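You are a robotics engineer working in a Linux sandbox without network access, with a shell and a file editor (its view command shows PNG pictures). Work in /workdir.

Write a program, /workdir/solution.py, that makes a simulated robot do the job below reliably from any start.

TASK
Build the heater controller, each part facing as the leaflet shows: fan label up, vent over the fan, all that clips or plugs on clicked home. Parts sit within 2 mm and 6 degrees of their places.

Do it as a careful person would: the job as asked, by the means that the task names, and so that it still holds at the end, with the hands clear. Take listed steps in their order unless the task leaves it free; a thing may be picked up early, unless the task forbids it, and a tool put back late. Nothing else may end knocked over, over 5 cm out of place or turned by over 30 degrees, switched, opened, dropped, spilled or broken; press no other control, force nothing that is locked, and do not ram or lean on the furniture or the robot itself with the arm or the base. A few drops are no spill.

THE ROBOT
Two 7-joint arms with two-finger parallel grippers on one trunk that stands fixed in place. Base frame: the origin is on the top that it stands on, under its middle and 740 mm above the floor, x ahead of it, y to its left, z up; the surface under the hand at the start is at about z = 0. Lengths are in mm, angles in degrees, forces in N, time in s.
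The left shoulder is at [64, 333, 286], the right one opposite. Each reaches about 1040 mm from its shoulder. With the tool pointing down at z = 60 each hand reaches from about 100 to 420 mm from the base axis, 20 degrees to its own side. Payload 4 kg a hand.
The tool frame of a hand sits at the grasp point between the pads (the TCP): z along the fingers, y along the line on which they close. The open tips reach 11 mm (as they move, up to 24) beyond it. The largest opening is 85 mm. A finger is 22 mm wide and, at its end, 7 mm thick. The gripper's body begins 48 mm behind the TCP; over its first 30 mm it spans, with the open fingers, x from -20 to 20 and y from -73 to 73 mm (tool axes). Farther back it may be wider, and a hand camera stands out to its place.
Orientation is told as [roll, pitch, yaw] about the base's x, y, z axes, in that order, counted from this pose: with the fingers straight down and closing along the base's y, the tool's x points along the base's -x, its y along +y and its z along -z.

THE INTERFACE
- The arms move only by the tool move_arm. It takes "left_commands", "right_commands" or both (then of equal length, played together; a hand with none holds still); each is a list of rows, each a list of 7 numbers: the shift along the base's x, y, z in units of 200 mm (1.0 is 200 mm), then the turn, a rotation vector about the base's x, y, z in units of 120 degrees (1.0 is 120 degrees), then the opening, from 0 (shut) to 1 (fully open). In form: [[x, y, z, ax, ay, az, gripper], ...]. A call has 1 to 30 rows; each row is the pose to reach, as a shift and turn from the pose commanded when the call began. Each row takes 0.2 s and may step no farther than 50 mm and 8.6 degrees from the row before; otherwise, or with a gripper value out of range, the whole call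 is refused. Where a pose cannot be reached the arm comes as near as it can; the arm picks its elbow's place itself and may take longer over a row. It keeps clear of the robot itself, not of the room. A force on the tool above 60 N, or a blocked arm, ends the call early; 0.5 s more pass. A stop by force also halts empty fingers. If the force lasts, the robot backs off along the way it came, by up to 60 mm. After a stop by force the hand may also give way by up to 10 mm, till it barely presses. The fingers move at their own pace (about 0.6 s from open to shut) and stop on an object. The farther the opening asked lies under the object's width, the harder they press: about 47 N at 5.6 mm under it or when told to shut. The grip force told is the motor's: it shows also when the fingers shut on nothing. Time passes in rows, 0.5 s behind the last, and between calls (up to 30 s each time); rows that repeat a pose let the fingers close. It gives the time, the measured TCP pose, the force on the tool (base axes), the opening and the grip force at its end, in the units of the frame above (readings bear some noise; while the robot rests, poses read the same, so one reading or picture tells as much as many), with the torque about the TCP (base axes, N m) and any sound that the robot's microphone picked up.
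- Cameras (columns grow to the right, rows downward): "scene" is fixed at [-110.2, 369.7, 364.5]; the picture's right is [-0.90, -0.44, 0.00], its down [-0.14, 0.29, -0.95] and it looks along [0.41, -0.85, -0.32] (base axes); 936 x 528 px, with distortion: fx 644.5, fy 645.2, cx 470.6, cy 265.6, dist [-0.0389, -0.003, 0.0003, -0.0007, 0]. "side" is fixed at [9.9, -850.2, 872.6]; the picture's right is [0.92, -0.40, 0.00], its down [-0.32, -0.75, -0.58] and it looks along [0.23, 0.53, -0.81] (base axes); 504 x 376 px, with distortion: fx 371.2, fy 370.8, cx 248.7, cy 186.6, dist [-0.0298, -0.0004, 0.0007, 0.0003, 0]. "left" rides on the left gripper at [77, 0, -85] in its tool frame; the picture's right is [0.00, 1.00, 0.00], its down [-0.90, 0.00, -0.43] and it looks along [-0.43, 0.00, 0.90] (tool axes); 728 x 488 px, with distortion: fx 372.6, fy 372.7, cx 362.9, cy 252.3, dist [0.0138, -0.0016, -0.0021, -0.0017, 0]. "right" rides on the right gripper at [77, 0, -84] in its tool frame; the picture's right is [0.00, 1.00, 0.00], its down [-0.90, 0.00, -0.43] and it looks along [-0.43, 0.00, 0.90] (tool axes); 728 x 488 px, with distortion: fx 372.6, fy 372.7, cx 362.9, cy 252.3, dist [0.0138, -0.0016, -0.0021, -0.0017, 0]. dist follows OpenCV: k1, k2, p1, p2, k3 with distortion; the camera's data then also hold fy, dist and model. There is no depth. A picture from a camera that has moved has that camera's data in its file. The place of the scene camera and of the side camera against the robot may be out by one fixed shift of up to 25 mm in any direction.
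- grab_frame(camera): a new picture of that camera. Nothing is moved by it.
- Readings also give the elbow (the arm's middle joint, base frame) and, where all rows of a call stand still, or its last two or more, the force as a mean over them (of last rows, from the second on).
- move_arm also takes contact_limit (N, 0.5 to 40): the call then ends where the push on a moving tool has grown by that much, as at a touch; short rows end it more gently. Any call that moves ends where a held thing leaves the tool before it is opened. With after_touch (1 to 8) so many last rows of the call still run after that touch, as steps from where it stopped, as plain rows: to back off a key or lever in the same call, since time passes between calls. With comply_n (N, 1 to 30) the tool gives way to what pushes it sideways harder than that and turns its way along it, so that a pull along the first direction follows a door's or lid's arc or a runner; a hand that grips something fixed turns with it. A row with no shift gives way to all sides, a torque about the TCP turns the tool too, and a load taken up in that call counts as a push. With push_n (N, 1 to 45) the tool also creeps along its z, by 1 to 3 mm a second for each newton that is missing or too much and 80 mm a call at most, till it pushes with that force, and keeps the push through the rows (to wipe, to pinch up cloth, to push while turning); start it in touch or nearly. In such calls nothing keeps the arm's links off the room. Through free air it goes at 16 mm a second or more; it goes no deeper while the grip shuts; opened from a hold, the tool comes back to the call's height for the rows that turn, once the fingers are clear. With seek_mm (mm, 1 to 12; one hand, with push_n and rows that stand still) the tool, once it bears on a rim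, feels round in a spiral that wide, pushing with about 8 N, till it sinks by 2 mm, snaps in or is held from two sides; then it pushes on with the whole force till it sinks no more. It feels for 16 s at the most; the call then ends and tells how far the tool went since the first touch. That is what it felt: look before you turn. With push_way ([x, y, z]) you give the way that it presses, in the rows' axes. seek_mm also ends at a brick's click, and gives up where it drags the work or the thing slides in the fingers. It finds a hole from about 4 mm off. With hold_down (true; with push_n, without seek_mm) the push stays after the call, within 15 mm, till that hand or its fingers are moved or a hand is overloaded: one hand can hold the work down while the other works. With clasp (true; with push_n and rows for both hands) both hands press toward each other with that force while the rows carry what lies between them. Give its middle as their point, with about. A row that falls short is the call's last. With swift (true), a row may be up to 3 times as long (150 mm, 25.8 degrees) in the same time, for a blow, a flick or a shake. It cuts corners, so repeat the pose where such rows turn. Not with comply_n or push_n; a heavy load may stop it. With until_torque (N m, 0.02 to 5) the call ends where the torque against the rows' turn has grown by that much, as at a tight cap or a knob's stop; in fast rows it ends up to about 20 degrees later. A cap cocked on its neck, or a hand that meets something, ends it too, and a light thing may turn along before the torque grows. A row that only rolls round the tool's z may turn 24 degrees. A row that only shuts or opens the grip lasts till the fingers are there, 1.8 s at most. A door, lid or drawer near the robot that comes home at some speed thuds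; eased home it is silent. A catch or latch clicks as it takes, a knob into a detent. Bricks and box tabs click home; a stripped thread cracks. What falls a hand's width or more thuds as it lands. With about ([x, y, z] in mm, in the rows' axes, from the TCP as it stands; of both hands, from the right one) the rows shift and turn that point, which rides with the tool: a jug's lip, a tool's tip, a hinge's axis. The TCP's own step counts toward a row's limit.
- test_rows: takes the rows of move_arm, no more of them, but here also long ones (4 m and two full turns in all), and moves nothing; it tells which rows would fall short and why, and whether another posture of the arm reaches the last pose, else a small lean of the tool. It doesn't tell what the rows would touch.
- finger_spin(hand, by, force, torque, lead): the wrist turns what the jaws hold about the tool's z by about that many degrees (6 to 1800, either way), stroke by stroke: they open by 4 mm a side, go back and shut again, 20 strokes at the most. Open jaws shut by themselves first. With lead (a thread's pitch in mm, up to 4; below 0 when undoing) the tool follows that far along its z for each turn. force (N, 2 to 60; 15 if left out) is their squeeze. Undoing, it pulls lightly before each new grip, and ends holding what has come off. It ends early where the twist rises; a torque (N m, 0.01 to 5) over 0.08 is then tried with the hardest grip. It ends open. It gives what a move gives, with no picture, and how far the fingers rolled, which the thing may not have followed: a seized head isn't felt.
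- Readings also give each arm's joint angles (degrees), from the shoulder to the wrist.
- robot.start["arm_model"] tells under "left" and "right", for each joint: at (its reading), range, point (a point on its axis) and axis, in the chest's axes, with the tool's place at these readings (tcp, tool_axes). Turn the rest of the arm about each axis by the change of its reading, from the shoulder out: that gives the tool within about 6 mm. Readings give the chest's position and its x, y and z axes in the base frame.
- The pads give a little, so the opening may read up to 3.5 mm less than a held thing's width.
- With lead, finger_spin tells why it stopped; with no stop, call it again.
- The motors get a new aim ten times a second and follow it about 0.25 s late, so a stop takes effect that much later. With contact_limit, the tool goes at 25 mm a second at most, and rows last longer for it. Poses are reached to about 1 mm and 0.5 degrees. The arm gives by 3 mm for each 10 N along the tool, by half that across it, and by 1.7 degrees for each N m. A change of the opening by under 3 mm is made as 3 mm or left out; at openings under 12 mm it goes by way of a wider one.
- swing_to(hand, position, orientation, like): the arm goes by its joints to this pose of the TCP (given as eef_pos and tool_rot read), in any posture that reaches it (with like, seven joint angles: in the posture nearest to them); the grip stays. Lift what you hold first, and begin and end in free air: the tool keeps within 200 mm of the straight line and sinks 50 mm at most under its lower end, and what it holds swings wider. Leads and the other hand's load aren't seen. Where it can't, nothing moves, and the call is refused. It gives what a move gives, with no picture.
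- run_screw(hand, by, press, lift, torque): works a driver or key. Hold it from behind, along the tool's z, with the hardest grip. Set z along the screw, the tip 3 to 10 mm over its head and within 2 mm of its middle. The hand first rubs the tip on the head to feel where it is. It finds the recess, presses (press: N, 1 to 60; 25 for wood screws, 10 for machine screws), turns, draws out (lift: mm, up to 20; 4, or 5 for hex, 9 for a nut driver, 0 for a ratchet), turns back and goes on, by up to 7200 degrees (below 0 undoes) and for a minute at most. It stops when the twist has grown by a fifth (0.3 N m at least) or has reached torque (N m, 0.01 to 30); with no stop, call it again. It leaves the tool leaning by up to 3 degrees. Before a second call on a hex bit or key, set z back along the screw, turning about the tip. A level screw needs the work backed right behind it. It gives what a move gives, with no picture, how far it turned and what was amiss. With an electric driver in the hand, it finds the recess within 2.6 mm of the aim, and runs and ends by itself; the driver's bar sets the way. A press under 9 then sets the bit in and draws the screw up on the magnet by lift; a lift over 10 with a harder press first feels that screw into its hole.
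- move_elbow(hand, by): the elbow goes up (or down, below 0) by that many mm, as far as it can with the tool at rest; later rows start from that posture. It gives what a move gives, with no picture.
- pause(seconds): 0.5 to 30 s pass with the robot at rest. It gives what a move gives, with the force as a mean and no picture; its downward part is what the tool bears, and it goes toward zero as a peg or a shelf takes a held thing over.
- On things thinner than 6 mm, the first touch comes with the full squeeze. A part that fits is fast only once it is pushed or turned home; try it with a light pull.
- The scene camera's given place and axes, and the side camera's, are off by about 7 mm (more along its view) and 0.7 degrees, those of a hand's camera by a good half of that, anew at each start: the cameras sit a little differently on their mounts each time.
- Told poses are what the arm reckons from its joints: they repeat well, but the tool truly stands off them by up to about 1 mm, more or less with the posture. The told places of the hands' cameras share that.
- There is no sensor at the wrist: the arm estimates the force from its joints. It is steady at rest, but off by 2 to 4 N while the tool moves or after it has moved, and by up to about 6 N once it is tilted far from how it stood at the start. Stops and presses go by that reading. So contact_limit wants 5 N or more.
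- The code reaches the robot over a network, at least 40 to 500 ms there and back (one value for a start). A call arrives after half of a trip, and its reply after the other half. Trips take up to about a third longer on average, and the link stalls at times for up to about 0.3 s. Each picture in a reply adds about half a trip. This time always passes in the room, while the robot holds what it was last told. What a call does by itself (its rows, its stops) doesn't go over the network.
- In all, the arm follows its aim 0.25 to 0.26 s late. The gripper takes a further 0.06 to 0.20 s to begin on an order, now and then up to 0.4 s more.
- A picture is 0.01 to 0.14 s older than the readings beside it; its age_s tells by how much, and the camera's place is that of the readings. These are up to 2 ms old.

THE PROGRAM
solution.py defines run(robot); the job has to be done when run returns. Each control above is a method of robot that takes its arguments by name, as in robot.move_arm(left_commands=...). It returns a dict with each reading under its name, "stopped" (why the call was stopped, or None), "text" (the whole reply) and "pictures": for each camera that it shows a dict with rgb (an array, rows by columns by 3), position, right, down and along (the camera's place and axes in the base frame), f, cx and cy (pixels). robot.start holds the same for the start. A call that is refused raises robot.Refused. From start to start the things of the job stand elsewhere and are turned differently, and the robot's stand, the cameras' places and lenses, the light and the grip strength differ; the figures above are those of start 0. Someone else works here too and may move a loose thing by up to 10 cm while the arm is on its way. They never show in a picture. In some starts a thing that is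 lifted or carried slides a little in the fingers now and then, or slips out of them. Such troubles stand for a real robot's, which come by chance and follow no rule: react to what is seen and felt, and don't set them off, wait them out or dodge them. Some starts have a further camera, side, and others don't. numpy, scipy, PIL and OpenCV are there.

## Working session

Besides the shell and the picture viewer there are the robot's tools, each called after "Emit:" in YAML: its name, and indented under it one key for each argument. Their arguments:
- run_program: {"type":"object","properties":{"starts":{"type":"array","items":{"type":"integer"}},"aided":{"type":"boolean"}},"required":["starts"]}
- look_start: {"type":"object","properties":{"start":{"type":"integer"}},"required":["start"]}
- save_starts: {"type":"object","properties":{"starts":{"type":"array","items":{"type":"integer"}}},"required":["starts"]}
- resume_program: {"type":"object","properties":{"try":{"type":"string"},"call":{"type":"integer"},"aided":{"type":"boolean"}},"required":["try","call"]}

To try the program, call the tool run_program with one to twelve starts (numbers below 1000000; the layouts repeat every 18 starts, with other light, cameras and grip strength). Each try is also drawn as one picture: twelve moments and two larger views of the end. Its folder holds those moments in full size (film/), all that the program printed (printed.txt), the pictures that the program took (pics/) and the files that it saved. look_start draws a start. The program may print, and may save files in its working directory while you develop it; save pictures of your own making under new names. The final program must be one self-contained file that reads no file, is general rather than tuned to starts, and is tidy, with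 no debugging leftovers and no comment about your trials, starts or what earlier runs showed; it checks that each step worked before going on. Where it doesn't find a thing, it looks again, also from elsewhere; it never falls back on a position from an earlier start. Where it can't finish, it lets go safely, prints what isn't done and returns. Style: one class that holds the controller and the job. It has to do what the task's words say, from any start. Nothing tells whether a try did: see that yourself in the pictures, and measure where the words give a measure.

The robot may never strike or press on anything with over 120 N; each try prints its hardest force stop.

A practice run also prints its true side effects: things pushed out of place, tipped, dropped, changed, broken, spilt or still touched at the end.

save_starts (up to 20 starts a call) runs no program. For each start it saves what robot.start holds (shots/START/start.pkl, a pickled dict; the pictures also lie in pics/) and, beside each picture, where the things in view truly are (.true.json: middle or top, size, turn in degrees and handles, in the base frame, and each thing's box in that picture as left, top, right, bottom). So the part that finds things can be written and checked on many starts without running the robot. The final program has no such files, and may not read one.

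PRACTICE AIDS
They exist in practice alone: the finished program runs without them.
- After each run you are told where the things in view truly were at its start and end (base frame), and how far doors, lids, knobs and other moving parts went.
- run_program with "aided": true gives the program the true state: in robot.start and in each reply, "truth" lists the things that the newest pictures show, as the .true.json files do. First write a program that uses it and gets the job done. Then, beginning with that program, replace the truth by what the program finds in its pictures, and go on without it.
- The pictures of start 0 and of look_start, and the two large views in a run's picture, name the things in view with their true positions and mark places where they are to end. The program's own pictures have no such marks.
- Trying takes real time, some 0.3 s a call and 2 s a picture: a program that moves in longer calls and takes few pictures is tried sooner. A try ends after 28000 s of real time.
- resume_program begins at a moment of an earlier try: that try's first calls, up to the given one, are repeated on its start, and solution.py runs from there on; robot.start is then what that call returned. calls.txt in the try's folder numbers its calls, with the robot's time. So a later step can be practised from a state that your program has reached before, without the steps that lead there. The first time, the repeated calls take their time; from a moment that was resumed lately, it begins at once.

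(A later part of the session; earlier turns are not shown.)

```bash
cd /workdir && sed -n 1,350p dev/p_job.py
```

```text
# ---------------------------------------------------------------- the job

HANDS = ('left', 'right')
SEAT_TILTS = (0, 6, -6, 12, -12, 18, -18, 25, -25, 32, -32)
PICK_TILTS = SEAT_TILTS + (39, -39, 45, -45, 51, 57)
CRAMPED = (np.inf, 3.0, 1.2, 0.3, 0.0)
LOOK_HEIGHT, HOVER = 45.0, 38.0
WITH_HEIGHT = np.eye(6)[[0, 1, 2, 5]]
# Where to aim, along and across the fingers, when a part does not go in at once.
PROBES = [(0, 0), (0.9, 0), (-0.9, 0), (0, 0.9), (0, -0.9), (1.8, 0), (-1.8, 0)]
# Forces: a part rests in its seat; it is stuck on the rim; the fingers still hold it; the firmest press.
SEATED, STUCK, HELD, FIRM = 9.0, 16.0, 26.0, 49.0


class Builder:
    """Builds the heater controller. A step that goes wrong raises RuntimeError."""

    def __init__(self, robot):
        self.robot, self.state = robot, robot.start
        self.grip = dict.fromkeys(HANDS, 85.0)
        self.mount = {hand: inverse(self.tool(hand)) @ told_camera(robot.start['pictures'][hand]) for hand in HANDS}
        self.white = dict.fromkeys(HANDS)
        self.parked = set()
        self.things, self.fixtures = [], [(POSTS, np.eye(4))]
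        self.last_seen, self.failed, self.reviewed = {}, [], False
        self.ground = self.on_bench = self.held = None

    # ---- moving

    def tool(self, hand):
        R = Rotation.from_euler('xyz', self.state[hand + '_tool_rot'], degrees=True).as_matrix()
        return pose(R, self.state[hand + '_eef_pos']) @ DOWN

    def force(self, hand):
        return np.array(self.state[hand + '_force'], float)

    def rows(self, hand, poses):
        start, rows, last = self.tool(hand), [], np.zeros(3)
        for P in poses:
            vector = rotation_vector(P @ inverse(start))
            other_way = vector * (1 - 360 / max(np.linalg.norm(vector), 1e-9))
            last = min((vector, other_way), key=lambda v, last=last: np.linalg.norm(v - last))
            rows.append([*((P[:3, 3] - start[:3, 3]) / 200).tolist(), *(last / 120).tolist(), self.grip[hand] / 85])
        return {hand + '_commands': rows}

    def play(self, hand, poses, **options):
        """Move through poses; tells whether nothing stopped the arm."""
        self.parked.discard(hand)
        for first in range(0, len(poses), 20):
            self.state = self.robot.move_arm(**self.rows(hand, poses[first:first + 20]), **options)
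            if self.state['stopped']:
                return False
        return True

    def follow(self, hand, poses, **options):
        """Move through poses that have to be reached."""
        for _ in range(2):
            if not self.play(hand, poses, **options):
                raise RuntimeError(f'the {hand} arm was stopped: {self.state["stopped"]}')
            distance, angle = apart(self.tool(hand), poses[-1])
            if distance < 3 and angle < 2:
                return
            if distance > 20 or angle > 7:
                break
            poses = poses[-1:] * 2
        raise RuntimeError(f'the {hand} arm fell short')

    def glide(self, hand, goal, exact=False, **options):
        """Move straight to a pose; if exact, take out what error is left."""
        self.follow(hand, line(self.tool(hand), goal) + [goal] * 2 * exact, **options)
        for _ in range(3 * exact):
            if np.linalg.norm((self.tool(hand) - goal)[:2, 3]) > 0.35 or apart(self.tool(hand), goal)[1] > 0.3:
                self.follow(hand, [goal] * 3)

    def set_grip(self, hand, opening):
        self.grip[hand] = float(np.clip(opening, 0, 85))
        self.play(hand, [self.tool(hand)] * 3)

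    def can_follow(self, hand, poses):
        picks = np.unique(np.linspace(0, len(poses) - 1, 30).round().astype(int))
        try:
            reply = self.robot.test_rows(**self.rows(hand, [poses[k] for k in picks]))
        except self.robot.Refused:
            return False
        return hand + ' hand would fall short' not in reply

    def scene(self, *without):
        """The known things that stand somewhere, as models with their poses."""
        return [(t.kind.solids, t.T) for t in self.things if not any(t is other for other in without)]

    def maps(self, *without):
        return terrain(self.ground, self.scene(*without) + self.fixtures)

    def way_to(self, hand, goal, opening=0.0):
        points = hand_points(round(max(self.state[hand + '_finger_gap'], opening)))
        if self.held and self.held.hand == hand:
            points = np.r_[points, apply(self.held.T, part_points(self.held.name))]
        return route(hand, self.tool(hand), goal, points, self.maps())

    def raise_elbow(self, hand):
        """Bring an elbow that has drifted aside back over the line from the shoulder to the wrist."""
        aside = turn('z', heading(wrist_of(hand, self.tool(hand))[0]))[:3, 1]
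        if (abs(aside @ (self.state[hand + '_elbow'] - SHOULDERS[hand])) > 70
                or abs(self.state[hand + '_joint angles'][2]) > 45):
            self.state = self.robot.move_elbow(hand=hand, by=150)

    def is_twisted(self, hand):
        joints = self.state[hand + '_joint angles']
        return joints[1] < 0 or abs(joints[2]) > 75 or abs(joints[4]) > 115

    def untwist(self, hand):
        """Swing an arm, high over the bench, into its usual posture with no joint turned round."""
        self.park(HANDS[hand == 'left'])
        start, maps = self.tool(hand), self.maps()
        self.play(hand, line(start, shift(z=max(0, 330 - start[2, 3])) @ start))
        spots = [(azimuth, round_shoulder(hand, radius, azimuth, 350))
                 for azimuth in range(-90, 91, 15) for radius in (430, 370)]
        spots = [spot for spot in spots if room(maps, spot[1] + RING * (280, 280, 0))]
        for azimuth, position in sorted(spots, key=lambda spot: np.linalg.norm(spot[1] - start[:3, 3]))[:8]:
            try:
                self.state = self.robot.swing_to(
                    hand=hand, position=position.tolist(), orientation=[0, 0, wrap(azimuth + 180)],
                    like=[azimuth * (1 if hand == 'right' else -1), 18, 0, 78, 0, 84, 0])
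                return
            except self.robot.Refused:
                continue

    def try_travel(self, hand, goal, opening=None):
        """Go to a pose over whatever stands in the way, if the arm can; tells whether it did."""
        poses = self.way_to(hand, goal, opening or 0)
        if not poses or not self.can_follow(hand, poses):
            return False
        if opening is not None:
            self.grip[hand] = opening
        self.follow(hand, poses)
        self.raise_elbow(hand)
        return True

    def travel(self, hand, goal, opening=None):
        if not self.try_travel(hand, goal, opening):
            raise RuntimeError(f'there is no free way for the {hand} hand')

    def park(self, hand):
        """Take an arm as far out of the other's way as the room allows."""
        roll = np.clip(wrist_of(hand, self.tool(hand))[1], -90, 90)
        for azimuth in () if hand in self.parked else (90, 65, 40, 15, -10, -25, -40, -55):
            azimuth *= 1 if hand == 'left' else -1
            if any(self.try_travel(hand, stance(round_shoulder(hand, radius, azimuth, z), azimuth + 180 + roll))
                   for radius, z in ((460, 230), (380, 230), (400, 345), (320, 200))):
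                break
        self.parked.add(hand)

    def push(self, hand, goal, entry, force):
        """Feel the way down to a pose, press till a snap or a force, and take the load off again.
        Gives the height that is left, whether it snapped, and whether it is stuck on the rim."""
        start, rest = self.tool(hand)[:3, 3], self.force(hand)
        asked, load, height = np.zeros(3), np.zeros(3), start[2] - goal[2, 3]
        touch, snapped, stuck = -np.inf, False, False
        while not snapped and height > -4 and load[2] < (STUCK if stuck else force) and asked[2] > -entry - 70:
            free = load[2] < 3 and 2 < height < entry - 2.5
            step = np.append(0.1 * load[:2] * (np.hypot(*load[:2]) > 3), -min(height + 1, 8) if free else -2.2)
            if not self.play(hand, [shift(*step) @ self.tool(hand)]):
                raise RuntimeError(f'the {hand} arm was stopped: {self.state["stopped"]}')
            asked += step
            load, height = self.force(hand) - rest, self.tool(hand)[2, 3] - goal[2, 3]
            touch = max(touch, height) if load[2] > 2.5 else -np.inf
            snapped = any(sound in str(self.state.get('heard')) for sound in ('snap', 'click'))
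            stuck = not snapped and height > entry - 1.8 > 0 and touch - height < 1.2
            self.trace('step', height, load, self.state.get('heard'))
        lag = asked - (self.tool(hand)[:3, 3] - start)
        self.play(hand, line(self.tool(hand), shift(*-lag) @ self.tool(hand), 6))
        self.trace('pushed', hand, goal, rest)
        return height, snapped, stuck

    # ---- seeing

    def look(self, hand):
        self.state = self.robot.pause(seconds=0.5)
        picture = self.robot.grab_frame(camera=hand)['pictures'][hand]
        view = make_view(picture, self.tool(hand) @ self.mount[hand], self.white[hand])
        view.hand, view.tool, view.gap = hand, self.tool(hand), self.state[hand + '_finger_gap']
        view.blind = self.fixtures + [(np.r_[finger_solids(view.gap), KNUCKLES], view.tool)]
        if self.held:
            view.blind.append((self.held.kind.solids, self.tool(self.held.hand) @ self.held.T))
        self.white[hand] = view.white
        return view

    def survey(self):
        """Look all round with both hands, find the parts, and learn the cameras and the ground."""
        views = []
        for hand in HANDS:
            start = self.tool(hand)
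            out = start[:3, 3] - SHOULDERS[hand]
            self.glide(hand, pose(start[:3, :3], round_shoulder(hand, np.clip(np.hypot(*out[:2]), 370, 430), heading(out), 370)))
        for hand in HANDS:
            start = self.tool(hand)
            side = np.copysign(1, self.state[hand + '_joint angles'][6] * (1 if hand == 'right' else -1))
            for roll in (135, 45, -45, -135):
                self.glide(hand, stance(start[:3, 3], heading(wrist_of(hand, start)[0]) + 180 + side * roll))
                views.append(self.look(hand))
        found = sight_things(views, KINDS)
        self.things = [t for name, kind in KINDS.items()
                       for t in [t for t in found if t.name == name][:kind.count]]
        self.trace('extra', found)
        for hand in HANDS:
            self.mount[hand] = adjust(self.things, [v for v in views if v.hand == hand], self.mount[hand])
        self.ground, self.on_bench = foreign_heights(views, self.scene())

    def known(self, name):
        return [t for t in self.things if t.name == name]

    def loose(self, name):
        return [t for t in self.things if t.name == name and not t.seat]

    def seated(self, name=None):
        return [t for t in self.things if t.seat and name in (None, t.name)]

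    def forget(self, thing):
        self.things = [t for t in self.things if t is not thing]
        self.last_seen[thing.name] = thing.T[:3, 3]

    def assembly(self):
        """What is built so far, as one model in the frame of the controller's base."""
        frame = inverse(self.seated('base')[0].T)
        return np.concatenate([t.kind.solids + np.r_[(frame @ t.T)[:3, 3], np.zeros(5)] for t in self.seated()])

    def move_assembly(self, T):
        motion = T @ np.linalg.inv(self.seated('base')[0].T)
        for thing in self.seated():
            thing.T = motion @ thing.T

    def refit(self, thing, view):
        """Measure a loose part near where it is expected; tells whether it is there."""
        free = ON_BENCH[:2] if thing.kind.turns == ROUND and abs(thing.T[2, 2]) > 0.9 else ON_BENCH
        score, T = locate(view, thing.kind.solids, thing.T, self.scene(thing), free)
        self.trace('refit', thing.name, view, thing.kind.solids, thing.T, T, self.scene(thing), score)
        if score > 0.4:
            thing.T = T
        return score > 0.4

    def refit_assembly(self, view, host='base'):
        """Measure what is built, and then the host of the next part; tells whether it is there."""
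        solids, base, others = self.assembly(), self.seated('base')[0], self.scene(*self.seated())
        score, T = locate(view, solids, base.T, others)
        raised, _ = refine([view], solids, T, others, (2.5, 2), WITH_HEIGHT)
        self.trace('refit', 'assembly', view, solids, base.T, raised, others, score)
        if score < 0.4:
            return False
        self.move_assembly(raised if abs(raised[2, 3]) < 2 else T)
        for thing in self.seated(host) if host != 'base' else ():
            T, quality = refine([view], thing.kind.solids, thing.T, self.scene(thing), (2.5, 2))
            self.trace('refit', host, view, thing.kind.solids, thing.T, T, self.scene(thing), quality)
            if quality > 0.4 and apart(T, thing.T)[0] < 1.2:
                thing.T = T
        return True

    def is_foreign(self, point):
        i, j = cells(point)
        return self.ground[i, j] > 0 or not self.on_bench[i // 4, j // 4]

    def notice(self, view):
        """Take note of parts that lie where none was known; tells whether there are any."""
        names = [name for name, kind in KINDS.items() if len(self.seated(name)) < kind.count]
        found = [t for t in sight_things([view], names, self.scene(), True, self.is_foreign) if t.score > 0.5]
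        self.things += found
        self.trace('noticed', found, view)
        return bool(found)

    def look_at(self, point, height, used):
        """A picture of a place from above, with the hand turned unlike the used yaws; or None."""
        choices = []
        for hand in [self.held.hand] if self.held else HANDS:
            for yaw in range(0, 360, 20):
                for back in (30, 90, 150) if all(abs(wrap(yaw - other)) > 70 for other in used) else ():
                    P = stance((*point[:2], height), yaw) @ shift(back)
                    cost = (strain(hand, P) + back / 60 + 2 * (hand in self.parked) + 5 * self.is_twisted(hand)
                            + abs(wrist_of(hand, P)[1] - wrist_of(hand, self.tool(hand))[1]) / 200)
                    choices.append((cost, hand, yaw, P))
        maps = self.maps()
        choices = [c for c in choices if np.isfinite(c[0]) and room(maps, apply(c[3], hand_points(85)), 12) > 2]
        for _, hand, yaw, P in sorted(choices, key=lambda c: c[0])[:8]:
            self.park(HANDS[hand == 'left'])
            if self.try_travel(hand, P, None if self.held else 85.0):
                used.append(yaw)
                return self.look(hand)
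        return None

    def views_round(self, point, height):
        """Pictures of a place from several sides, and then of the bench ever farther from it."""
        spots = grid_points(4)[self.on_bench & (self.ground[2::4, 2::4] == 0)]
        spots = spots[np.min([np.linalg.norm((spots - s)[:, :2], axis=1) for s in SHOULDERS.values()], axis=0) < 750]
        spots = spots[np.linalg.norm(spots - point, axis=1).argsort()]
        for count in (3,) + (2,) * 14:
            used = []
            for _ in range(count):
                view = self.look_at(point, height, used)
                if view:
                    yield view
            spots = spots[np.linalg.norm((spots - point)[:, :2], axis=1) > 0.9 * height]
            if not len(spots):
                break
            point, height = spots[0], max(height, 240)

    def inspect(self, thing):
        """Look at a doubtful part from three sides, and settle how it lies or forget it."""
        solids, used = thing.kind.solids, []
        middle = middle_of(solids, thing.T)
        height = middle[2] + 75 + np.ptp(bounds(solids), axis=0).max() / 2
        views = [self.look_at(middle, height + lift, used) for lift in (0, 0, 0, 70, 70) if len(used) < 3]
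        score, T = identify([view for view in views if view], thing.kind, thing.T, self.scene(thing)) if used else (0, None)
        self.trace('inspected', thing, views, score, T)
        if score > 0.42:
            thing.T, thing.doubtful = T, False
            self.ground = cleared(self.ground, solids, T)
        else:
            self.things = [t for t in self.things if t is not thing]

    def search(self, name):
        """Look for one more part of a kind, first where one was last."""
        count, tried = len(self.known(name)), []
        start = self.last_seen.get(name, np.mean([t.T[:3, 3] for t in self.things], axis=0))
        for view in self.views_round(start, 150 + np.ptp(bounds(KINDS[name].solids), axis=0).max() / 2):
            self.notice(view)
            if len(self.known(name)) == count:
                found = [t for t in sight_by_colour(view, name, self.scene())
                         if t.score > (0.74 if self.is_foreign(t.T[:3, 3]) else 0.3)
                         and sum(apart(t.T, T)[0] < 20 for T in tried) < 2][:1]
                self.trace('noticed', found, view)
                self.things += found
            for thing in self.known(name)[count:]:
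                tried.append(thing.T)
                self.inspect(thing)
            if len(self.known(name)) > count:
                return
        raise RuntimeError(f'no {name} is to be seen')

    def measure_assembly(self, view, host='base'):
        if not self.refit_assembly(view, host):
            self.search_assembly()
            raise RuntimeError('the base was not where it had been')

    def search_assembly(self):
        model, base = SimpleNamespace(solids=self.assembly()), self.seated('base')[0]
        others = self.scene(*self.seated())
        for view in self.views_round(base.T[:3, 3], 280):
            if self.refit_assembly(view):
                return
            for middle, area in blobs(view, ~view.bench & ~hidden(view, view.blind + others)):
```

```bash
cd /workdir && sed -n 351,700p dev/p_job.py
```

```text
                score, T = recognise(view, model, middle, area, rests('base'), (), others)
                if score > 0.45:
                    self.move_assembly(T)
                    return
        raise RuntimeError('the base is not to be seen')

    def trace(self, *_):
        pass

    # ---- planning

    def options(self, kind, T, tilts, maps, caution=1.0):
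        """The ways in which a hand can be on a part at T, cheapest first."""
        found = []
        for grasp in grasps(kind, T, tilts):
            strains = [strain(hand, grasp.P) for hand in HANDS]
            if np.isfinite(min(strains)):
                cost = (caution * CRAMPED[room(maps, apply(grasp.P, grasp_points(grasp.width)))]
                        + abs(grasp.tilt) / 40 + abs(grasp.offset) / 10)
                found += [SimpleNamespace(hand=hand, cost=cost + s, **vars(grasp))
                          for hand, s in zip(HANDS, strains) if np.isfinite(cost + s)]
        return sorted(found, key=lambda o: o.cost)

    def seat_pose(self, thing, seat):
        return self.seated(thing.kind.host)[0].T @ shift(*seat)

    def plans(self, thing, seat):
        """Ways to take a part to its seat, or to a free spot from where it can go there."""
        kind, maps = thing.kind, self.maps(thing)
        ends = self.options(kind, self.seat_pose(thing, seat), SEAT_TILTS, maps, 0.35)
        if not ends:
            return []
        plans = []
        for take in self.options(kind, thing.T, PICK_TILTS, maps):
            cost = take.cost + 0.5 * (take.hand in self.parked)
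            if thing.T[2, 2] > 0.9:
                for end in ends:
                    spin = end.direction - take.direction
                    if ((end.hand, end.tilt, end.offset) == (take.hand, take.tilt, take.offset)
                            and spin * kind.turns % 360 == 0):
                        turning = abs(wrist_of(end.hand, end.P)[1] - wrist_of(take.hand, take.P)[1]) / 400
                        plans.append(SimpleNamespace(
                            thing=thing, take=take, goal=end.P, spin=spin,
                            cost=cost + end.cost + abs(take.tilt) / 8 + turning + 0.8 * (thing.name in LYING and spin != 0)))
            for roll, upright in rolls(take, thing.T):
                plans.append(SimpleNamespace(
                    thing=thing, take=take, goal=None, roll=roll, then=ends[0],
                    cost=cost + ends[0].cost + 5 * (2 - upright) + abs(take.tilt + roll - 6) / 40))
        return plans

    def free_spots(self, held, tilt, start, maps, then=None):
        """Tool poses that set a part down where there is room to take it again, best first."""
        solids, hand = held.kind.solids, held.hand
        points, heights = grid_points(4), maps[0][2::4, 2::4]
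        size = np.linalg.norm(np.ptp(bounds(solids), axis=0)) / 2
        clear, wide = (4 * CELL * cv2.distanceTransform((self.on_bench & (heights < limit)).astype(np.uint8),
                                                        cv2.DIST_L2, 5) - size for limit in (1, 70))
        merit = np.minimum(clear, 55) / 8 + np.minimum(wide, 150) / 40
        for user, P in [(hand, start)] + ([(then.hand, then.P)] if then else []):
            reach = np.linalg.norm((points - SHOULDERS[user])[..., :2], axis=2)
            merit -= np.linalg.norm(points - P[:3, 3], axis=2) / 300 + np.maximum(np.abs(reach - 470) - 140, 0) / 8
        merit[clear < 12 - 0.3 * size] = -np.inf
        found = [(np.inf, None)]
        for _ in range(10):
            spot = np.unravel_index(merit.argmax(), merit.shape)
            for yaw in range(0, 360, 20):
                P = stance((0, 0, 0), yaw, tilt)
                P = shift(*(points[spot] - middle_of(solids, P @ held.T))[:2]) @ touching_down(P, held)
                cost = (strain(hand, P) + CRAMPED[room(maps, apply(P, grasp_points(held.width)))] - merit[spot]
                        + abs(wrist_of(hand, P)[1] - wrist_of(hand, start)[1]) / 200)
                if cost >= found[-1][0] or room(maps, apply(shift(z=2) @ P @ held.T, part_points(held.name))) < 4:
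                    continue
                if (P @ held.T)[2, 2] < 0.9:
                    cost += min((o.cost for o in self.options(held.kind, P @ held.T, (-39, 51), maps)
                                 if any(roll for roll, _ in rolls(o, P @ held.T))), default=np.inf)
                found = sorted(found + [(cost, P)], key=lambda f: f[0])[:8]
            merit[np.linalg.norm(points - points[spot], axis=2) < 40] = -np.inf
        return [P for cost, P in found if np.isfinite(cost)]

    def choose(self, things, seat):
        """The cheapest plan for any of these parts that an arm can really carry out; or None."""
        failed = list(self.failed)
        for plan in sorted((p for t in things for p in self.plans(t, seat)), key=lambda p: p.cost):
            thing, take, hand = plan.thing, plan.take, plan.take.hand
            plan.direct = plan.goal is not None
            ends = [take.P] + [plan.goal] * plan.direct
            if len(failed) > 30 or any(
                    (hand, len(ends)) == (other, len(tried)) and all(np.less(apart(A, B), 25).all() for A, B in zip(ends, tried))
                    for other, tried in failed):
                continue
            failed.append((hand, ends))
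            maps = self.maps(thing)
            plan.held = SimpleNamespace(name=thing.name, kind=thing.kind, hand=hand, width=take.width,
                                        T=inverse(take.P) @ thing.T)
            if not plan.direct:
                plan.goal = next(iter(self.free_spots(plan.held, take.tilt + plan.roll, take.P, maps, plan.then)), None)
            if plan.goal is None:
                continue
            load = np.r_[hand_points(round(take.width)), apply(plan.held.T, part_points(thing.name))]
            way = self.way_to(hand, shift(z=LOOK_HEIGHT) @ take.P, take.width + SPARE)
            carry = way and route(hand, shift(z=20) @ take.P, shift(z=HOVER) @ plan.goal, load, maps)
            if carry:
                self.park(HANDS[hand == 'left'])
                if self.can_follow(hand, way + [take.P] * 4 + carry + [plan.goal] * 4):
                    plan.ends = ends
                    return plan
        return None

    # ---- handling

    def pick(self, plan):
        """Look at the part from close by, and take it if all is as the plan has it."""
        thing, take, held, hand = plan.thing, plan.take, plan.held, plan.take.hand
        self.travel(hand, shift(z=LOOK_HEIGHT) @ take.P, take.width + SPARE)
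        view = self.look(hand)
        there = self.refit(thing, view)
        if not there:
            self.forget(thing)
        P = thing.T @ inverse(held.T)
        if self.notice(view) or not there or np.greater(apart(P, take.P), 7).any():
            return False
        self.glide(hand, shift(z=25) @ P)
        self.glide(hand, P, exact=True, contact_limit=15)
        off = inverse(self.tool(hand)) @ P
        held.T = twist(np.r_[off[:3, 3], rotation_vector(off)] * [1, 0, 1, 0, 1, 0]) @ held.T
        self.set_grip(hand, 0)
        if thing.name == 'board' and thing.T[2, 3] > 6 and len(self.fixtures) == 1:
            self.fixtures.append((BOARD_REST, thing.T))
        self.forget(thing)
        self.held = held
        if not self.is_gripped():
            raise RuntimeError('the fingers did not close on it')
        self.glide(hand, shift(z=20) @ P)
        return True

    def is_gripped(self):
        return -4.5 < self.state[self.held.hand + '_finger_gap'] - self.held.width < 1.5

    def check_hold(self, view):
        """See that the part is still as the fingers took it."""
        if not self.is_gripped():
            raise RuntimeError('it is no longer in the fingers')
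        expected = view.tool @ self.held.T
        T, quality = fit_in_hand(view, self.held.kind.solids, expected, self.scene())
        slide = (T - expected)[:3, 3] @ view.tool[:3, 0]
        self.trace('held', view, T, quality, slide)
        if not -2.1 < slide < 1.2 or quality < 0.22:
            raise RuntimeError('it has slid in the fingers')

    def let_go(self, T, **notes):
        """Open the fingers from a part that stands at T, and rise."""
        held, self.held = self.held, None
        self.things.append(part(held.name, T, hand=held.hand, tool=inverse(T) @ self.tool(held.hand), **notes))
        self.set_grip(held.hand, held.width + SPARE - 2)
        self.glide(held.hand, shift(z=LOOK_HEIGHT) @ self.tool(held.hand))

    def set_down(self, goals):
        """Put the held part on the bench, at the first of these tool poses that the arm reaches."""
        held, solids = self.held, self.held.kind.solids
        goal = next((P for P in goals if self.try_travel(held.hand, shift(z=HOVER) @ P)), None)
        if goal is None:
            raise RuntimeError('there is no free spot for it')
        view = self.look(held.hand)
        self.trace('staged', view)
        if self.notice(view) or not self.is_gripped():
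            raise RuntimeError('something lies near the free spot')
        self.glide(held.hand, shift(z=7) @ touching_down(goal, held))
        self.push(held.hand, touching_down(goal, held), 0, 5)
        T = self.tool(held.hand) @ held.T
        self.let_go(resting(solids, squared(T), *middle_of(solids, T)[:2]))

    def insert(self, plan, seat):
        held, hand, kind = self.held, self.held.hand, self.held.kind
        self.travel(hand, shift(z=HOVER) @ plan.goal)
        for along, across in PROBES:
            view = self.look(hand)
            self.check_hold(view)
            if held.name != 'hood':
                self.measure_assembly(view, kind.host)
            goal = self.seat_pose(held, seat) @ turn('z', plan.spin) @ inverse(held.T)
            goal = shift(*(turn('z', yaw_of(goal))[:2, :2] @ (along, across))) @ goal
            self.glide(hand, shift(z=kind.entry + 8) @ goal, contact_limit=15)
            self.glide(hand, shift(z=kind.entry + 2.5) @ goal, exact=True)
            self.trace('aim', hand, goal)
            height, snapped, stuck = self.push(hand, goal, kind.entry, HELD if kind.snaps else SEATED)
            if height < -3:
                raise RuntimeError('it has missed its seat')
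            if not stuck and (kind.snaps or height < 3.5):
                return self.let_go(self.seat_pose(held, seat), seat=seat, clicked=snapped)
            self.glide(hand, shift(z=kind.entry + 14) @ goal)
        raise RuntimeError('it does not go in')

    def press_home(self, thing):
        """Press on a part with the shut fingers till it snaps, or harder than any catch needs."""
        hand, above = thing.hand, apply(thing.T, (0, 0, 100))
        top = above - (0, 0, cast(thing.kind.solids, thing.T, above, np.array([[0, 0, -1.0]]))[0][0])
        tilt = tilt_of(self.tool(hand))
        goal = stance(top, yaw_of(self.tool(hand)), tilt) @ shift(np.clip(2 * tilt, -8, 8), 0, -tip_reach(0))
        self.set_grip(hand, 0)
        self.glide(hand, shift(z=14) @ goal)
        self.glide(hand, shift(z=6) @ goal, exact=True)
        height, thing.clicked, _ = self.push(hand, goal, 8, FIRM)
        self.glide(hand, shift(z=35) @ goal)
        if not thing.clicked and abs(height) > 2:
            thing.T, thing.seat, thing.doubtful = shift(z=height) @ thing.T, None, True
            raise RuntimeError('it does not go home')

    def sits_right(self, thing, view):
        solids, others = thing.kind.solids, self.scene(thing)
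        T, quality = refine([view], solids, thing.T, others, (6, 3, 2),
                            ON_BENCH[:2] if thing.kind.turns == ROUND else ON_BENCH, True)
        score = agreement(view, solids, T, others)
        self.trace('seated', thing, view, T, quality, score)
        return score > 0.35 and np.less(apart(T, thing.T), (3.5, 7)).all()

    def secure(self, thing):
        """See that a part that was put in sits in its seat, and press it home."""
        above = shift(z=LOOK_HEIGHT) @ thing.T @ thing.tool
        if apart(self.tool(thing.hand), above)[0] > 5:
            self.park(HANDS[thing.hand == 'left'])
            self.travel(thing.hand, above, 40.0)
        view = self.look(thing.hand)
        self.measure_assembly(view)
        if not self.sits_right(thing, view) and not thing.clicked:
            self.forget(thing)
            raise RuntimeError('it is not in its seat')
        if thing.kind.snaps and not thing.clicked:
            self.press_home(thing)
        thing.checked = True

    def review(self, view):
        """Tell whether the parts that only rest in their seats are still there, as far as they show."""
        resting_parts = [t for t in self.seated() if t.checked and not t.kind.snaps and not self.reviewed
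                         and share_seen(view, t.kind.solids, t.T, self.scene(t)) > 0.4]
        for thing in resting_parts:
            thing.checked = self.sits_right(thing, view)
        self.reviewed = True
        return all(thing.checked for thing in resting_parts)

    def recover(self):
        """After trouble: rise, and put down what is still held or note where it was lost."""
        held = self.held
        if held and not self.is_gripped():
            self.held, self.last_seen[held.name] = None, self.tool(held.hand)[:3, 3]
            self.set_grip(held.hand, max(self.state[held.hand + '_finger_gap'] + 4, held.width + 4))
        for hand in HANDS:
            if self.tool(hand)[2, 3] < 100:
                self.play(hand, line(self.tool(hand), shift(z=40) @ self.tool(hand)))
            self.raise_elbow(hand)
        if self.held:
            start = self.tool(held.hand)
            upright = squared(start @ held.T) @ inverse(held.T)
            self.set_down(self.free_spots(held, tilt_of(upright), start, self.maps()))

    def bring(self, name, seat):
        """Take a part to its seat, or one step nearer to that."""
        for hand in filter(self.is_twisted, HANDS):
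            self.untwist(hand)
        for thing in self.loose(name):
            if thing.doubtful:
                self.inspect(thing)
        if len(self.known(name)) < KINDS[name].count:
            self.search(name)
        plan = self.choose(self.loose(name), seat)
        if not plan:
            return self.make_room(name)
        hand = plan.take.hand
        self.trace('plan', plan)
        if name == 'hood' and plan.direct:
            # The hood will hide the base and all that is on it from the camera.
            self.travel(hand, shift(z=HOVER) @ plan.goal, 85.0)
            view = self.look(hand)
            self.measure_assembly(view)
            if not self.review(view):
                return None
        self.failed.append((hand, plan.ends))
        if not self.pick(plan):
            return self.failed.pop()
        return self.insert(plan, seat) if plan.direct else self.set_down([plan.goal])

    def make_room(self, name):
        """Where there is no way to take a part: start afresh with both arms and with what is doubtful."""
        self.failed = []
        for hand in HANDS:
            self.untwist(hand)
        for thing in [t for t in self.things if t.doubtful or (t.name == name and not t.seat)]:
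            self.inspect(thing)
        raise RuntimeError('there is no way to take it there')

    def open_seats(self):
        """The seats that are still to be filled, in the leaflet's order."""
        return [(name, seat) for name, kind in KINDS.items() for seat in kind.seats
                if not any(t.seat == seat and t.checked for t in self.seated(name))]

    def fit(self, name, seat):
        """Work on a seat till it is filled or an earlier one needs attention."""
        trouble, self.failed = None, []
        for _ in range(20):
            try:
                if trouble:
                    self.recover()
                    trouble = None
                placed = [t for t in self.seated(name) if t.seat == seat]
                self.secure(placed[0]) if placed else self.bring(name, seat)
                if self.open_seats()[:1] != [(name, seat)]:
                    return
            except (RuntimeError, ValueError, self.robot.Refused) as error:
                trouble = error
                self.trace('TROUBLE', error)
        raise RuntimeError(f'the {name}: {trouble or "it keeps getting away"}')

    def build(self):
        self.survey()
        if not self.known('base'):
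            self.search('base')
        self.known('base')[0].seat = (0, 0, 0)
        while self.open_seats():
            self.fit(*self.open_seats()[0])

    def stand_back(self):
        """Put down what is still held, and take both hands clear."""
        for step in (self.recover, self.release, lambda: self.park('left'), lambda: self.park('right')):
            with suppress(RuntimeError, ValueError, self.robot.Refused):
                step()

    def release(self):
        """Lower a part for which no free spot was found onto what is under it, and let go."""
        if self.held:
            start = self.tool(self.held.hand)
            self.play(self.held.hand, line(start, touching_down(start, self.held)), contact_limit=6)
            self.let_go(self.tool(self.held.hand) @ self.held.T)


def run(robot):
    builder = Builder(robot)
    try:
        builder.build()
    except (RuntimeError, ValueError, robot.Refused) as error:
        print(f'Stopped: {error}. Not fitted: {", ".join(name for name, _ in builder.open_seats())}.')
    builder.stand_back()
```

```bash
cd /workdir && cat dev/tail.py dev/build.py dev/ed.py dev/sum.py dev/off.py dev/dry.py; nproc; free -g
```

```text
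RESUME=None
LIMIT=7000
DROPS={}
import os, pickle, traceback, time as _time, builtins
np.set_printoptions(suppress=True, precision=2, linewidth=200)
_log=open('log.txt','w')
def log(*a): builtins.print(*a,file=_log,flush=True)
print=log
def _draw(v,solids,T,others,size=420,pad=25,shaded=False):
    c=project(v,apply(T,corners(solids))); lo=np.clip(c.min(0)-pad,0,v.size-20).astype(int); hi=np.clip(c.max(0)+pad,lo+19,v.size).astype(int)
    s=size/max(hi-lo)
    im=cv2.resize(np.clip(v.rgb[lo[1]:hi[1],lo[0]:hi[0]],0,255).astype(np.uint8),None,fx=s,fy=s,interpolation=cv2.INTER_CUBIC)
    try:
        e=predict_edges(v,solids,T,others,seen_shades(v,solids,T,others) if shaded else SHADES); at=project(v,apply(T,e.points)); match_edges(e,T,2.5); er=edge_error(e,T)
        for p,w,r in zip(at,e.weight,er):
            q=(p-lo+.5)*s-.5; cv2.circle(im,(int(q[0]*16),int(q[1]*16)),16,(0,255,255) if w>.5 and abs(r)<.7 else (255,0,255),-1,cv2.LINE_AA,4)
    except Exception: pass
    return im
def x6(D): return np.r_[D[:3,3],rotation_vector(D)]
class Spy:
    def __init__(s,r): s.r=r; s.start=r.start; s.Refused=r.Refused; s.n=0; s.pic=None; s.fails=0
    def __getattr__(s,k):
        f=getattr(s.r,k)
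        def g(**kw):
            if _time.time()-T0>LIMIT: raise TimeoutError('dev limit')
            s.n+=1; r=f(**kw)
            if k=='move_elbow': log(f'   elbow {kw["hand"]} t={r["t"]}',r[kw['hand']+'_joint angles'])
            if k=='grab_frame': s.pic=r['pictures'][kw['camera']]
            if k=='test_rows' and 'fall short' in ' '.join(r):
                s.fails=getattr(s,'fails',0)+1
                if s.fails<12: log('   test_rows:',r['text'][:200].replace('\n',' ').replace('(1 is at the shoulder)',''))
            if k=='move_arm':
                h='left' if 'left_commands' in kw else 'right'; o={a:b for a,b in kw.items() if 'commands' not in a}
                extra={a:b for a,b in r.items() if not a.startswith(('left','right','chest')) and a not in('text','pictures','stopped','t','truth')}
                extra.pop('heard',0) if getattr(s,'quiet',0) else 0
                if r['stopped'] or extra or 'push_n' in o or 'out of reach' in r['text']:
                    log(f'   #{s.n} t={r["t"]}',o,r[h+'_eef_pos'],'F',r[h+'_force'],'gap',r[h+'_finger_gap'],'STOP:',str(r['stopped'])[:110],extra.get('heard',''),('SHORT',r[h+'_joint angles']) if 'out of reach' in r['text'] else '')
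            return r
        return g
def slim(t): return SimpleNamespace(**{k:v for k,v in vars(t).items() if k not in('kind','sightings')})
class Dev(Builder):
    k=0; steps=[]; done=0; skip=0
    def look(self,hand):
        v=super().look(hand); Dev.k+=1; v.k=Dev.k
        p=dict(self.robot.pic); p['rgb']=cv2.imencode('.png',p['rgb'])[1]
        pickle.dump(dict(pic=p,state={k:x for k,x in self.state.items() if k not in('pictures','arm_model')},hand=hand,mount=self.mount,white=v.white,fixtures=self.fixtures,
            things=[(t.name,t.T,t.seat) for t in self.things],held=self.held and (self.held.name,self.held.T,self.held.width)),open(f'v{v.k:03d}.pkl','wb'))
        return v
    def survey(self):
        if RESUME:
            d=pickle.load(open(RESUME,'rb')); self.ground,self.on_bench=pickle.load(open(os.path.dirname(RESUME)+'/ground.pkl','rb')); vars(self).update(d)
            for t in self.things: t.kind=KINDS[t.name]
        else:
            super().survey()
            log('survey',' '.join(f'{t.name[:3]}{t.score:.2f}' for t in self.things)); log({h:x6(inverse(twist(np.r_[77,0,-84.5,-19.983,-20.003,88.43]))@m) for h,m in self.mount.items()})
        pickle.dump((self.ground,self.on_bench),open('ground.pkl','wb'))
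    if RESUME:
        def __init__(self,robot):
            self.robot,self.state=robot,robot.pause(seconds=.5); self.held=None
    def fit(self,name,seat):
        d={k:v for k,v in vars(self).items() if k not in('robot','state','ground','on_bench','things')}; d['things']=[slim(t) for t in self.things]
        pickle.dump(d,open(f's{self.robot.n:04d}.pkl','wb')); log(f'== {name} #{self.robot.n} t={self.state["t"]} real={_time.time()-T0:.0f}')
        try: super().fit(name,seat)
        except RuntimeError as e:
            if not DROPS: raise
            log('GAVE UP Error',e); Dev.given.append((name,seat)); self.stand_back()
    given=[]
    def open_seats(self): return [s for s in super().open_seats() if s not in Dev.given]
    def untwist(self,hand):
        q=self.state[hand+'_joint angles']; super().untwist(hand); log('  UNTWIST',hand,q,self.state[hand+'_joint angles'])
    def follow(self,hand,poses,**o):
        h=self.held
        if h and DROPS.get(h.name) and len(poses)>7 and not o and not getattr(self,'nodrop',0):
            DROPS[h.name]-=1; k=int(RNG.integers(3,min(len(poses)-1,16))); kw=self.rows(hand,poses[:k+2])
            for r in kw[hand+'_commands'][k-1:]: r[6]=min(1,(h.width+12)/85)
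            self.state=self.robot.move_arm(**kw); self.play(hand,[self.tool(hand)]*4); log(f'  INJECT left the tool row {k}/{len(poses)}',self.tool(hand)[:3,3].round()); raise RuntimeError('injected')
        return super().follow(hand,poses,**o)
    def recover(self):
        self.nodrop=1
        try: super().recover()
        finally: self.nodrop=0
    def push(self,*a):
        self.robot.quiet=1
        try: return super().push(*a)
        finally: self.robot.quiet=0
    def save(self,tag,v,solids,T,others): cv2.imwrite(f'o{v.k:03d}_{tag}.png',_draw(v,solids,T,others,shaded=tag in('held','seated'))[...,::-1])
    def trace(self,what,*a):
        if what=='refit':
            name,v,solids,T0,T,others,s=a; log(f'  v{v.k} refit {name} s={s:.2f} d',T[:3,3]-T0[:3,3],round(float(rotation_vector(T@inverse(T0))[2]),2),'z',T[2,3].round(2)); self.save(name,v,solids,T,others)
        elif what=='plan':
            p=a[0]; t=p.take; log(f' PLAN #{self.robot.n} {p.thing.name} {t.hand} dir={t.direction} tilt={t.tilt} cost={p.cost:.1f}','direct spin %d'%p.spin if p.direct else 'stage roll %d'%p.roll,t.P[:3,3].round(),'->',p.goal[:3,3].round())
        elif what=='noticed':
            for t in a[0]: log(f'  v{a[1].k} NOTICED {t.name} {t.score:.2f}',t.T[:3,3].round(),'up',t.T[2,:3].round(1)); self.save('noticed',a[1],t.kind.solids,t.T,self.scene(t))
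        elif what=='inspected':
            th,vs,sc,T=a; vs=[v for v in vs if v]; log(f'  v{Dev.k} INSPECT {th.name} {sc:.2f} views {len(vs)}',*(() if T is None else (T[:3,3].round(),'up',T[2,:3].round(2),'was',th.T[2,:3].round(1))))
            for v in vs: self.save('insp',v,th.kind.solids,T,self.scene(th))
        elif what=='held':
            v=SimpleNamespace(**vars(a[0])); v.blind=v.blind[:-1]; log(f'  v{v.k} held {self.held.name} slide={a[3]:.1f} q={a[2]:.2f} gap',v.gap); self.save('held',v,self.held.kind.solids,a[1],self.scene())
        elif what=='staged':
            v=SimpleNamespace(**vars(a[0])); T0=v.tool@self.held.T; T,q=fit_in_hand(v,self.held.kind.solids,T0,self.scene()); v.blind=v.blind[:-1]
            log(f'  v{v.k} staged {self.held.name} slide={(T-T0)[:3,3]@v.tool[:3,0]:.1f} q={q:.2f} gap',v.gap); self.save('held',v,self.held.kind.solids,T0,self.scene())
        elif what=='seated':
            th,v,T,q,s=a; log(f'  v{v.k} seated {th.name} q={q:.2f} a={s:.2f}',T[:3,3]-th.T[:3,3],round(float(rotation_vector(T@inverse(th.T))[2]),1)); self.save('seated',v,th.kind.solids,T,self.scene(th))
        elif what=='aim': Dev.steps=[str((self.tool(a[0])-a[1])[:2,3])]
        elif what=='step':
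            h,f,heard=a; Dev.steps.append(f'{h:.1f}:{f[2]:.0f}'+('' if np.hypot(*f[:2])<4 else f'({f[0]:.0f},{f[1]:.0f})')+(f'<{heard}>' if heard else ''))
        elif what=='pushed':
            h,g,rest=a; log('  push',*Dev.steps,'| left',(self.tool(h)-g)[:3,3],(self.force(h)-rest).round()); Dev.steps=[]
        elif what=='extra': log('  runners-up',' '.join(f'{t.name[:3]}{t.score:.2f}@{np.linalg.norm(t.T[:2,3]-self.known("base")[0].T[:2,3]):.0f}' for t in a[0] if t.score>.42 and not any(t is o for o in self.things)))
        elif what=='TROUBLE' and not isinstance(a[0],RuntimeError): log('  TROUBLE',traceback.format_exc())
        else: log(' ',what,*a)
T0=_time.time()
def run(robot):
    b=Dev(Spy(robot))
    global RNG; RNG=np.random.default_rng(int(abs(robot.start['left_eef_pos'][0]*10)))
    try: b.build()
    except Exception: log(traceback.format_exc())
    try: b.stand_back()
    except Exception: log(traceback.format_exc())
    log('END t',b.state['t'],'real',round(_time.time()-T0),'calls',b.robot.n)
import sys
src=''.join(open('/workdir/dev/p_%s.py'%n).read() for n in ('head','parts','vision','find','hand','job'))
for t in sys.argv[1:]:
    if t.endswith('.pkl'): src=src.replace('RESUME=None','RESUME=%r'%('/workdir/'+t))
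    elif '=' in t: src=src.replace('DROPS={}','DROPS=dict(%s)'%t)
    else: src+='\n\n'+open('/workdir/dev/%s.py'%t).read()
open('/workdir/solution.py','w').write(src)
def sub(p, *pairs):
    s=open(p).read()
    for a,b in pairs:
        assert s.count(a)==1,(p,s.count(a),a)
        s=s.replace(a,b)
    open(p,'w').write(s)
def between(p,a,b,new):
    s=open(p).read(); i=s.index(a); j=s.index(b,i) if b else len(s)
    open(p,'w').write(s[:i]+new+s[j:])
import sys,glob,re
for d in sorted(glob.glob(f'/workdir/runs/{sys.argv[1]}_*'),key=lambda d:int(re.findall(r'\d+',d)[-1])):
    out=[]; 
    for l in open(d+'/log.txt'):
        if l.startswith('=='): out.append(' '+l[3:6])
        elif 'PLAN' in l and 'stage' in l: out.append('>')
        elif l.startswith('  push'): out.append('!' if 'snap' in l or 'click' in l else '.')
        elif 'TROUBLE' in l and ('injected' in l or 'left the tool' in l): pass
        elif 'TROUBLE' in l: out.append('[T:'+l.strip()[8:].replace('the ','').replace('it ','')[:46]+']')
        elif 'left the tool' in l: out.append('[DROP]')
        elif 'NOTICED' in l: out.append('[N:'+' '.join(l.split()[0:1]+l.split()[2:4])+']')
        elif 'INSPECT' in l: out.append('[I:'+' '.join(l.split()[0:1]+l.split()[2:4])+']')
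        elif 'UNTWIST' in l: out.append('U')
        elif 'SHORT' in l: out.append('[short]')
        elif l.startswith('   elbow'): pass
        elif l.startswith('END') or 'Error' in l and not l.startswith(' '): out.append(' '+l.strip()[:90])
    s=''.join(out); s=re.sub(r'v\d+ ','',s); out=[re.sub(r'(.{12,}?)\1{2,}',lambda m:m.group(1)+'{x%d}'%(len(m.group(0))//len(m.group(1))),s[:6000])]
    print(d.split('_')[-1],''.join(out)[:int(sys.argv[2]) if len(sys.argv)>2 else 900])
import sys,glob,pickle,json,time
exec(''.join(open('dev/p_%s.py'%n).read() for n in ('head','parts','vision','find','hand')))
NAMES={'controller base':'base','controller board':'board','cooling fan':'fan','power module':'power','humidity sensor':'sensor','board spacer':'spacer'}
def truth(l):
    out=[]
    for f in glob.glob(f'shots/{l%18}/pics/*.true.json'):
        for t in json.load(open(f))['things']:
            if not any(t['name']==o['name'] and np.allclose(t['centre'],o['centre'],atol=2) for o in out): out.append(t)
    return out
if 0:
    import collections
    print(collections.Counter(t['name'] for l in range(18) for t in truth(l)))
    for l in range(18):
        s=pickle.load(open(f'shots/{l}/start.pkl','rb'))
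        print(l,s['left_eef_pos'],s['left_tool_rot'][2],s['right_eef_pos'],s['right_tool_rot'][2],list(s['pictures']),[np.round(s['pictures'][c]['position']).tolist() for c in ('scene','side') if c in s['pictures']])
NOM=twist(np.r_[77,0,-84.5,-19.983,-20.003,88.43])
STARTS=[0,1,2,3,4,6,8,10,12,14]
def toolT(rd,h): return pose(Rotation.from_euler('xyz',rd[h+'_tool_rot'],degrees=True).as_matrix()@np.diag([-1.,1,-1]),rd[h+'_eef_pos'])
def told(p): return pose(np.array([p['right'],p['down'],p['along']]).T,p['position'])
def tile(ims,cols,out='/tmp/a.png'):
    ims=[np.dstack([i]*3) if i.ndim==2 else i for i in ims]
    h=max(i.shape[0] for i in ims);w=max(i.shape[1] for i in ims)
    W=np.zeros((h*((len(ims)+cols-1)//cols),w*cols,3),np.uint8)
    for k,i in enumerate(ims): W[k//cols*h:k//cols*h+i.shape[0],k%cols*w:k%cols*w+i.shape[1]]=np.clip(i,0,255)
    cv2.imwrite(out,W[...,::-1])
def raw(n):
    s=pickle.load(open(f'shots/{n}/start.pkl','rb')); out=[]
    for h in('left','right'):
        for f in sorted(glob.glob(f'runs/006_start{n}/sv_{h}?.pkl')):
            p=pickle.load(open(f,'rb')); out.append((h,p,p['reading']))
    for c,p in s['pictures'].items(): out.append((c,p,s))
    return out

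_P=np.array(sum([rod('unknown',100,0,340,60,y) for y in(330,-330)],[])+rod('unknown',96,0,62)+rod('unknown',72,62,92)+box('unknown',184,56,88,114,-15),float)
def fingers(g): return np.array(sum([box('unknown',24,16,-30,13,0,s*(g/2+7))+box('unknown',34,44,-90,-22,0,s*(g/2+16)) for s in (1,-1)],[]))
def views(n,hands_only=True):
    out=[]
    for c,p,rd in raw(n):
        if c not in('left','right') and hands_only: continue
        v=make_view(p,told(p)); v.hand=c; v.blind=[(POSTS,np.eye(4))]
        if c in('left','right'): v.tool=toolT(rd,c); v.T=v.tool@NOM; v.gap=rd[c+'_finger_gap']
        if c in('left','right'): v.blind.append((finger_solids(rd[c+'_finger_gap']),toolT(rd,c)))
        out.append(v)
    return out

def alike(kind,T,ref):
    """T turned by the kind's symmetry to be nearest to ref"""
    c=[T@turn('z',a) for a in (np.arange(kind.turns)*360/kind.turns if kind.turns else np.arange(0,360,2))]
    return min(c,key=lambda c:-np.trace(c[:3,:3].T@ref[:3,:3]))
def things_of(n,V):
    D=sorted(pickle.load(open(f'/tmp/det{n}.pkl','rb')),key=lambda d:-d[0]); C=[]
    for s,name,T,iv in D:
        if s<.4: continue
        k=KINDS[name]; m=middle_of(k.solids,T)
        for c in C:
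            if np.linalg.norm(c.m-m)<28:
                if c.name==name:
                    T=alike(k,T,c.T)
                    if apart(T,c.T)[1]<15: c.sightings.append((s,V[iv],T))
                break
        else: C.append(SimpleNamespace(name=name,kind=k,m=m,T=T,sightings=[(s,V[iv],T)]))
    out=[]
    for name,k in KINDS.items(): out+=[c for c in C if c.name==name][:max(1,len(k.seats))]
    return out

def vload(f):
    d=pickle.load(open(f,'rb')); p=dict(d['pic']); p['rgb']=cv2.imdecode(p['rgb'],1); h=d['hand']
    v=make_view(p,toolT(d['state'],h)@d['mount'][h],d['white']); v.hand=h; v.tool=toolT(d['state'],h); v.gap=d['state'][h+'_finger_gap']
    v.blind=d['fixtures']+[(np.r_[finger_solids(v.gap),KNUCKLES],v.tool)]; v.d=d
    v.things=[part(n,T,s) for n,T,s in d['things']]; v.held=None
    if d['held'] and isinstance(d['held'][0],str): v.held=SimpleNamespace(name=d['held'][0],kind=KINDS[d['held'][0]],T=v.tool@d['held'][1])
    elif d['held']: v.held=v.things[d['held'][0]]; v.held.T=v.tool@d['held'][1]
    return v
def others_of(v,th): return [(t.kind.solids,t.T) for t in v.things if t is not th]
def draw(v,solids,T,others,size=420,pad=25,shades=None):
    c=project(v,apply(T,corners(solids))); lo=np.clip(c.min(0)-pad,0,v.size-20).astype(int); hi=np.clip(c.max(0)+pad,lo+19,v.size).astype(int)
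    s=size/max(hi-lo)
    im=cv2.resize(np.clip(v.rgb[lo[1]:hi[1],lo[0]:hi[0]],0,255).astype(np.uint8),None,fx=s,fy=s,interpolation=cv2.INTER_CUBIC)
    try:
        e=predict_edges(v,solids,T,others,*([] if shades is None else [shades])); at=project(v,apply(T,e.points)); match_edges(e,T,2.5); er=edge_error(e,T)
        for p,w,r in zip(at,e.weight,er):
            q=(p-lo+.5)*s-.5; cv2.circle(im,(int(q[0]*16),int(q[1]*16)),16,(0,255,255) if w>.5 and abs(r)<.7 else (255,0,255) if w>.5 else (255,255,0),-1,cv2.LINE_AA,4)
    except Exception as ex: print(ex)
    return im
np.set_printoptions(suppress=True,precision=2,linewidth=200)
import sys,pickle,time
exec(''.join(open('dev/p_%s.py'%n).read() for n in ('head','parts','vision','find','hand','job')))
np.set_printoptions(suppress=True,precision=1)
class Fake:
    class Refused(Exception): pass
    def __init__(s,st): s.start=dict(st); s.st=dict(s.start); s.rows=0
    def test_rows(s,**k): return {}
    def move_arm(s,**k):
        h='left' if 'left_commands' in k else 'right'; rows=np.array(k[h+'_commands']); s.rows+=len(rows)+3
        R=Rotation.from_rotvec(np.r_[[[0,0,0]],rows[:,3:6]]*120,degrees=True)
        assert np.degrees((R[1:]*R[:-1].inv()).magnitude()).max()<8.6 and np.linalg.norm(np.diff(np.r_[[[0,0,0]],rows[:,:3]],axis=0),axis=1).max()<.25
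        st=dict(s.st); st[h+'_eef_pos']=np.array(st[h+'_eef_pos'])+rows[-1,:3]*200
        st[h+'_tool_rot']=(R[-1]*Rotation.from_euler('xyz',st[h+'_tool_rot'],degrees=True)).as_euler('xyz',degrees=True); st[h+'_finger_gap']=rows[-1,6]*85; st['stopped']=None
        s.st=st; return st
class Dry(Builder):
    def survey(s):
        s.ground,free,th=pickle.load(open(f'/tmp/world{s.n}.pkl','rb')); s.on_bench=free
        for h in HANDS: T=s.tool(h); s.follow(h,line(T,stance(T[:3,3],heading(wrist_of(h,T)[0])+300)))
        s.things=[part(n,T) for n,T in th]
    def choose(s,*a): s.last=a; return super().choose(*a)
    def look(s,h): return None
    def refit(s,*a): return True
    def refit_assembly(s,*a): return True
    def notice(s,*a): return False
    def is_gripped(s): return True
    def secure(s,t): t.checked=True
    def review(s,v): return True
    def is_twisted(s,h): return False
    def make_room(s,n): raise RuntimeError('no way')
    def raise_elbow(s,*a): pass
    def check_hold(s,*a): pass
    def push(s,hand,goal,*a): s.glide(hand,goal); return 0,True,False
    def park(s,h):
        was=h in s.parked; super().park(h)
        if not was: print(f'[{h[0]}{heading(s.tool(h)[:3,3]-SHOULDERS[h]):.0f}]',end=' ')
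    def trace(s,w,*a):
        if w=='TROUBLE': raise KeyError(a[0])
        if w=='plan':
            p=a[0]; print(f"{p.thing.name[:3]}:{p.take.hand[0]}{p.take.tilt or ''}{'' if p.direct else '>%d'%p.roll}({p.cost:.0f})",end=' ')
for n in map(int,sys.argv[1:]):
    t=time.time(); b=Dry(Fake(pickle.load(open(f'shots/{n}/start.pkl','rb')))); b.n=n; print(n,end=': ')
    try: b.build()
    except KeyError as e:
        print('FAIL',e); things,seat=b.last; th=things[0]
        ends=b.options(th.kind,b.seat_pose(th,seat),SEAT_TILTS,b.maps(th)); print('  seat',b.seat_pose(th,seat)[:3,3],[(o.hand[0],o.direction,o.tilt,round(o.cost,1)) for o in ends[:6]])
        for th in things: print('  ',th.T[:3,3],round(heading(th.T[:3,2])),[(o.hand[0],o.direction,o.tilt,round(o.cost,1)) for o in b.options(th.kind,th.T,PICK_TILTS,b.maps(th)) if th.T[2,2]>.9 or abs(o.tilt)>35][:8])
    print(' sim',round(b.robot.rows*.2),'real',round(time.time()-t))
2
               total        used        free      shared  buff/cache   available
Mem:               3           0           3           0           0           3
Swap:              0           0           0
```

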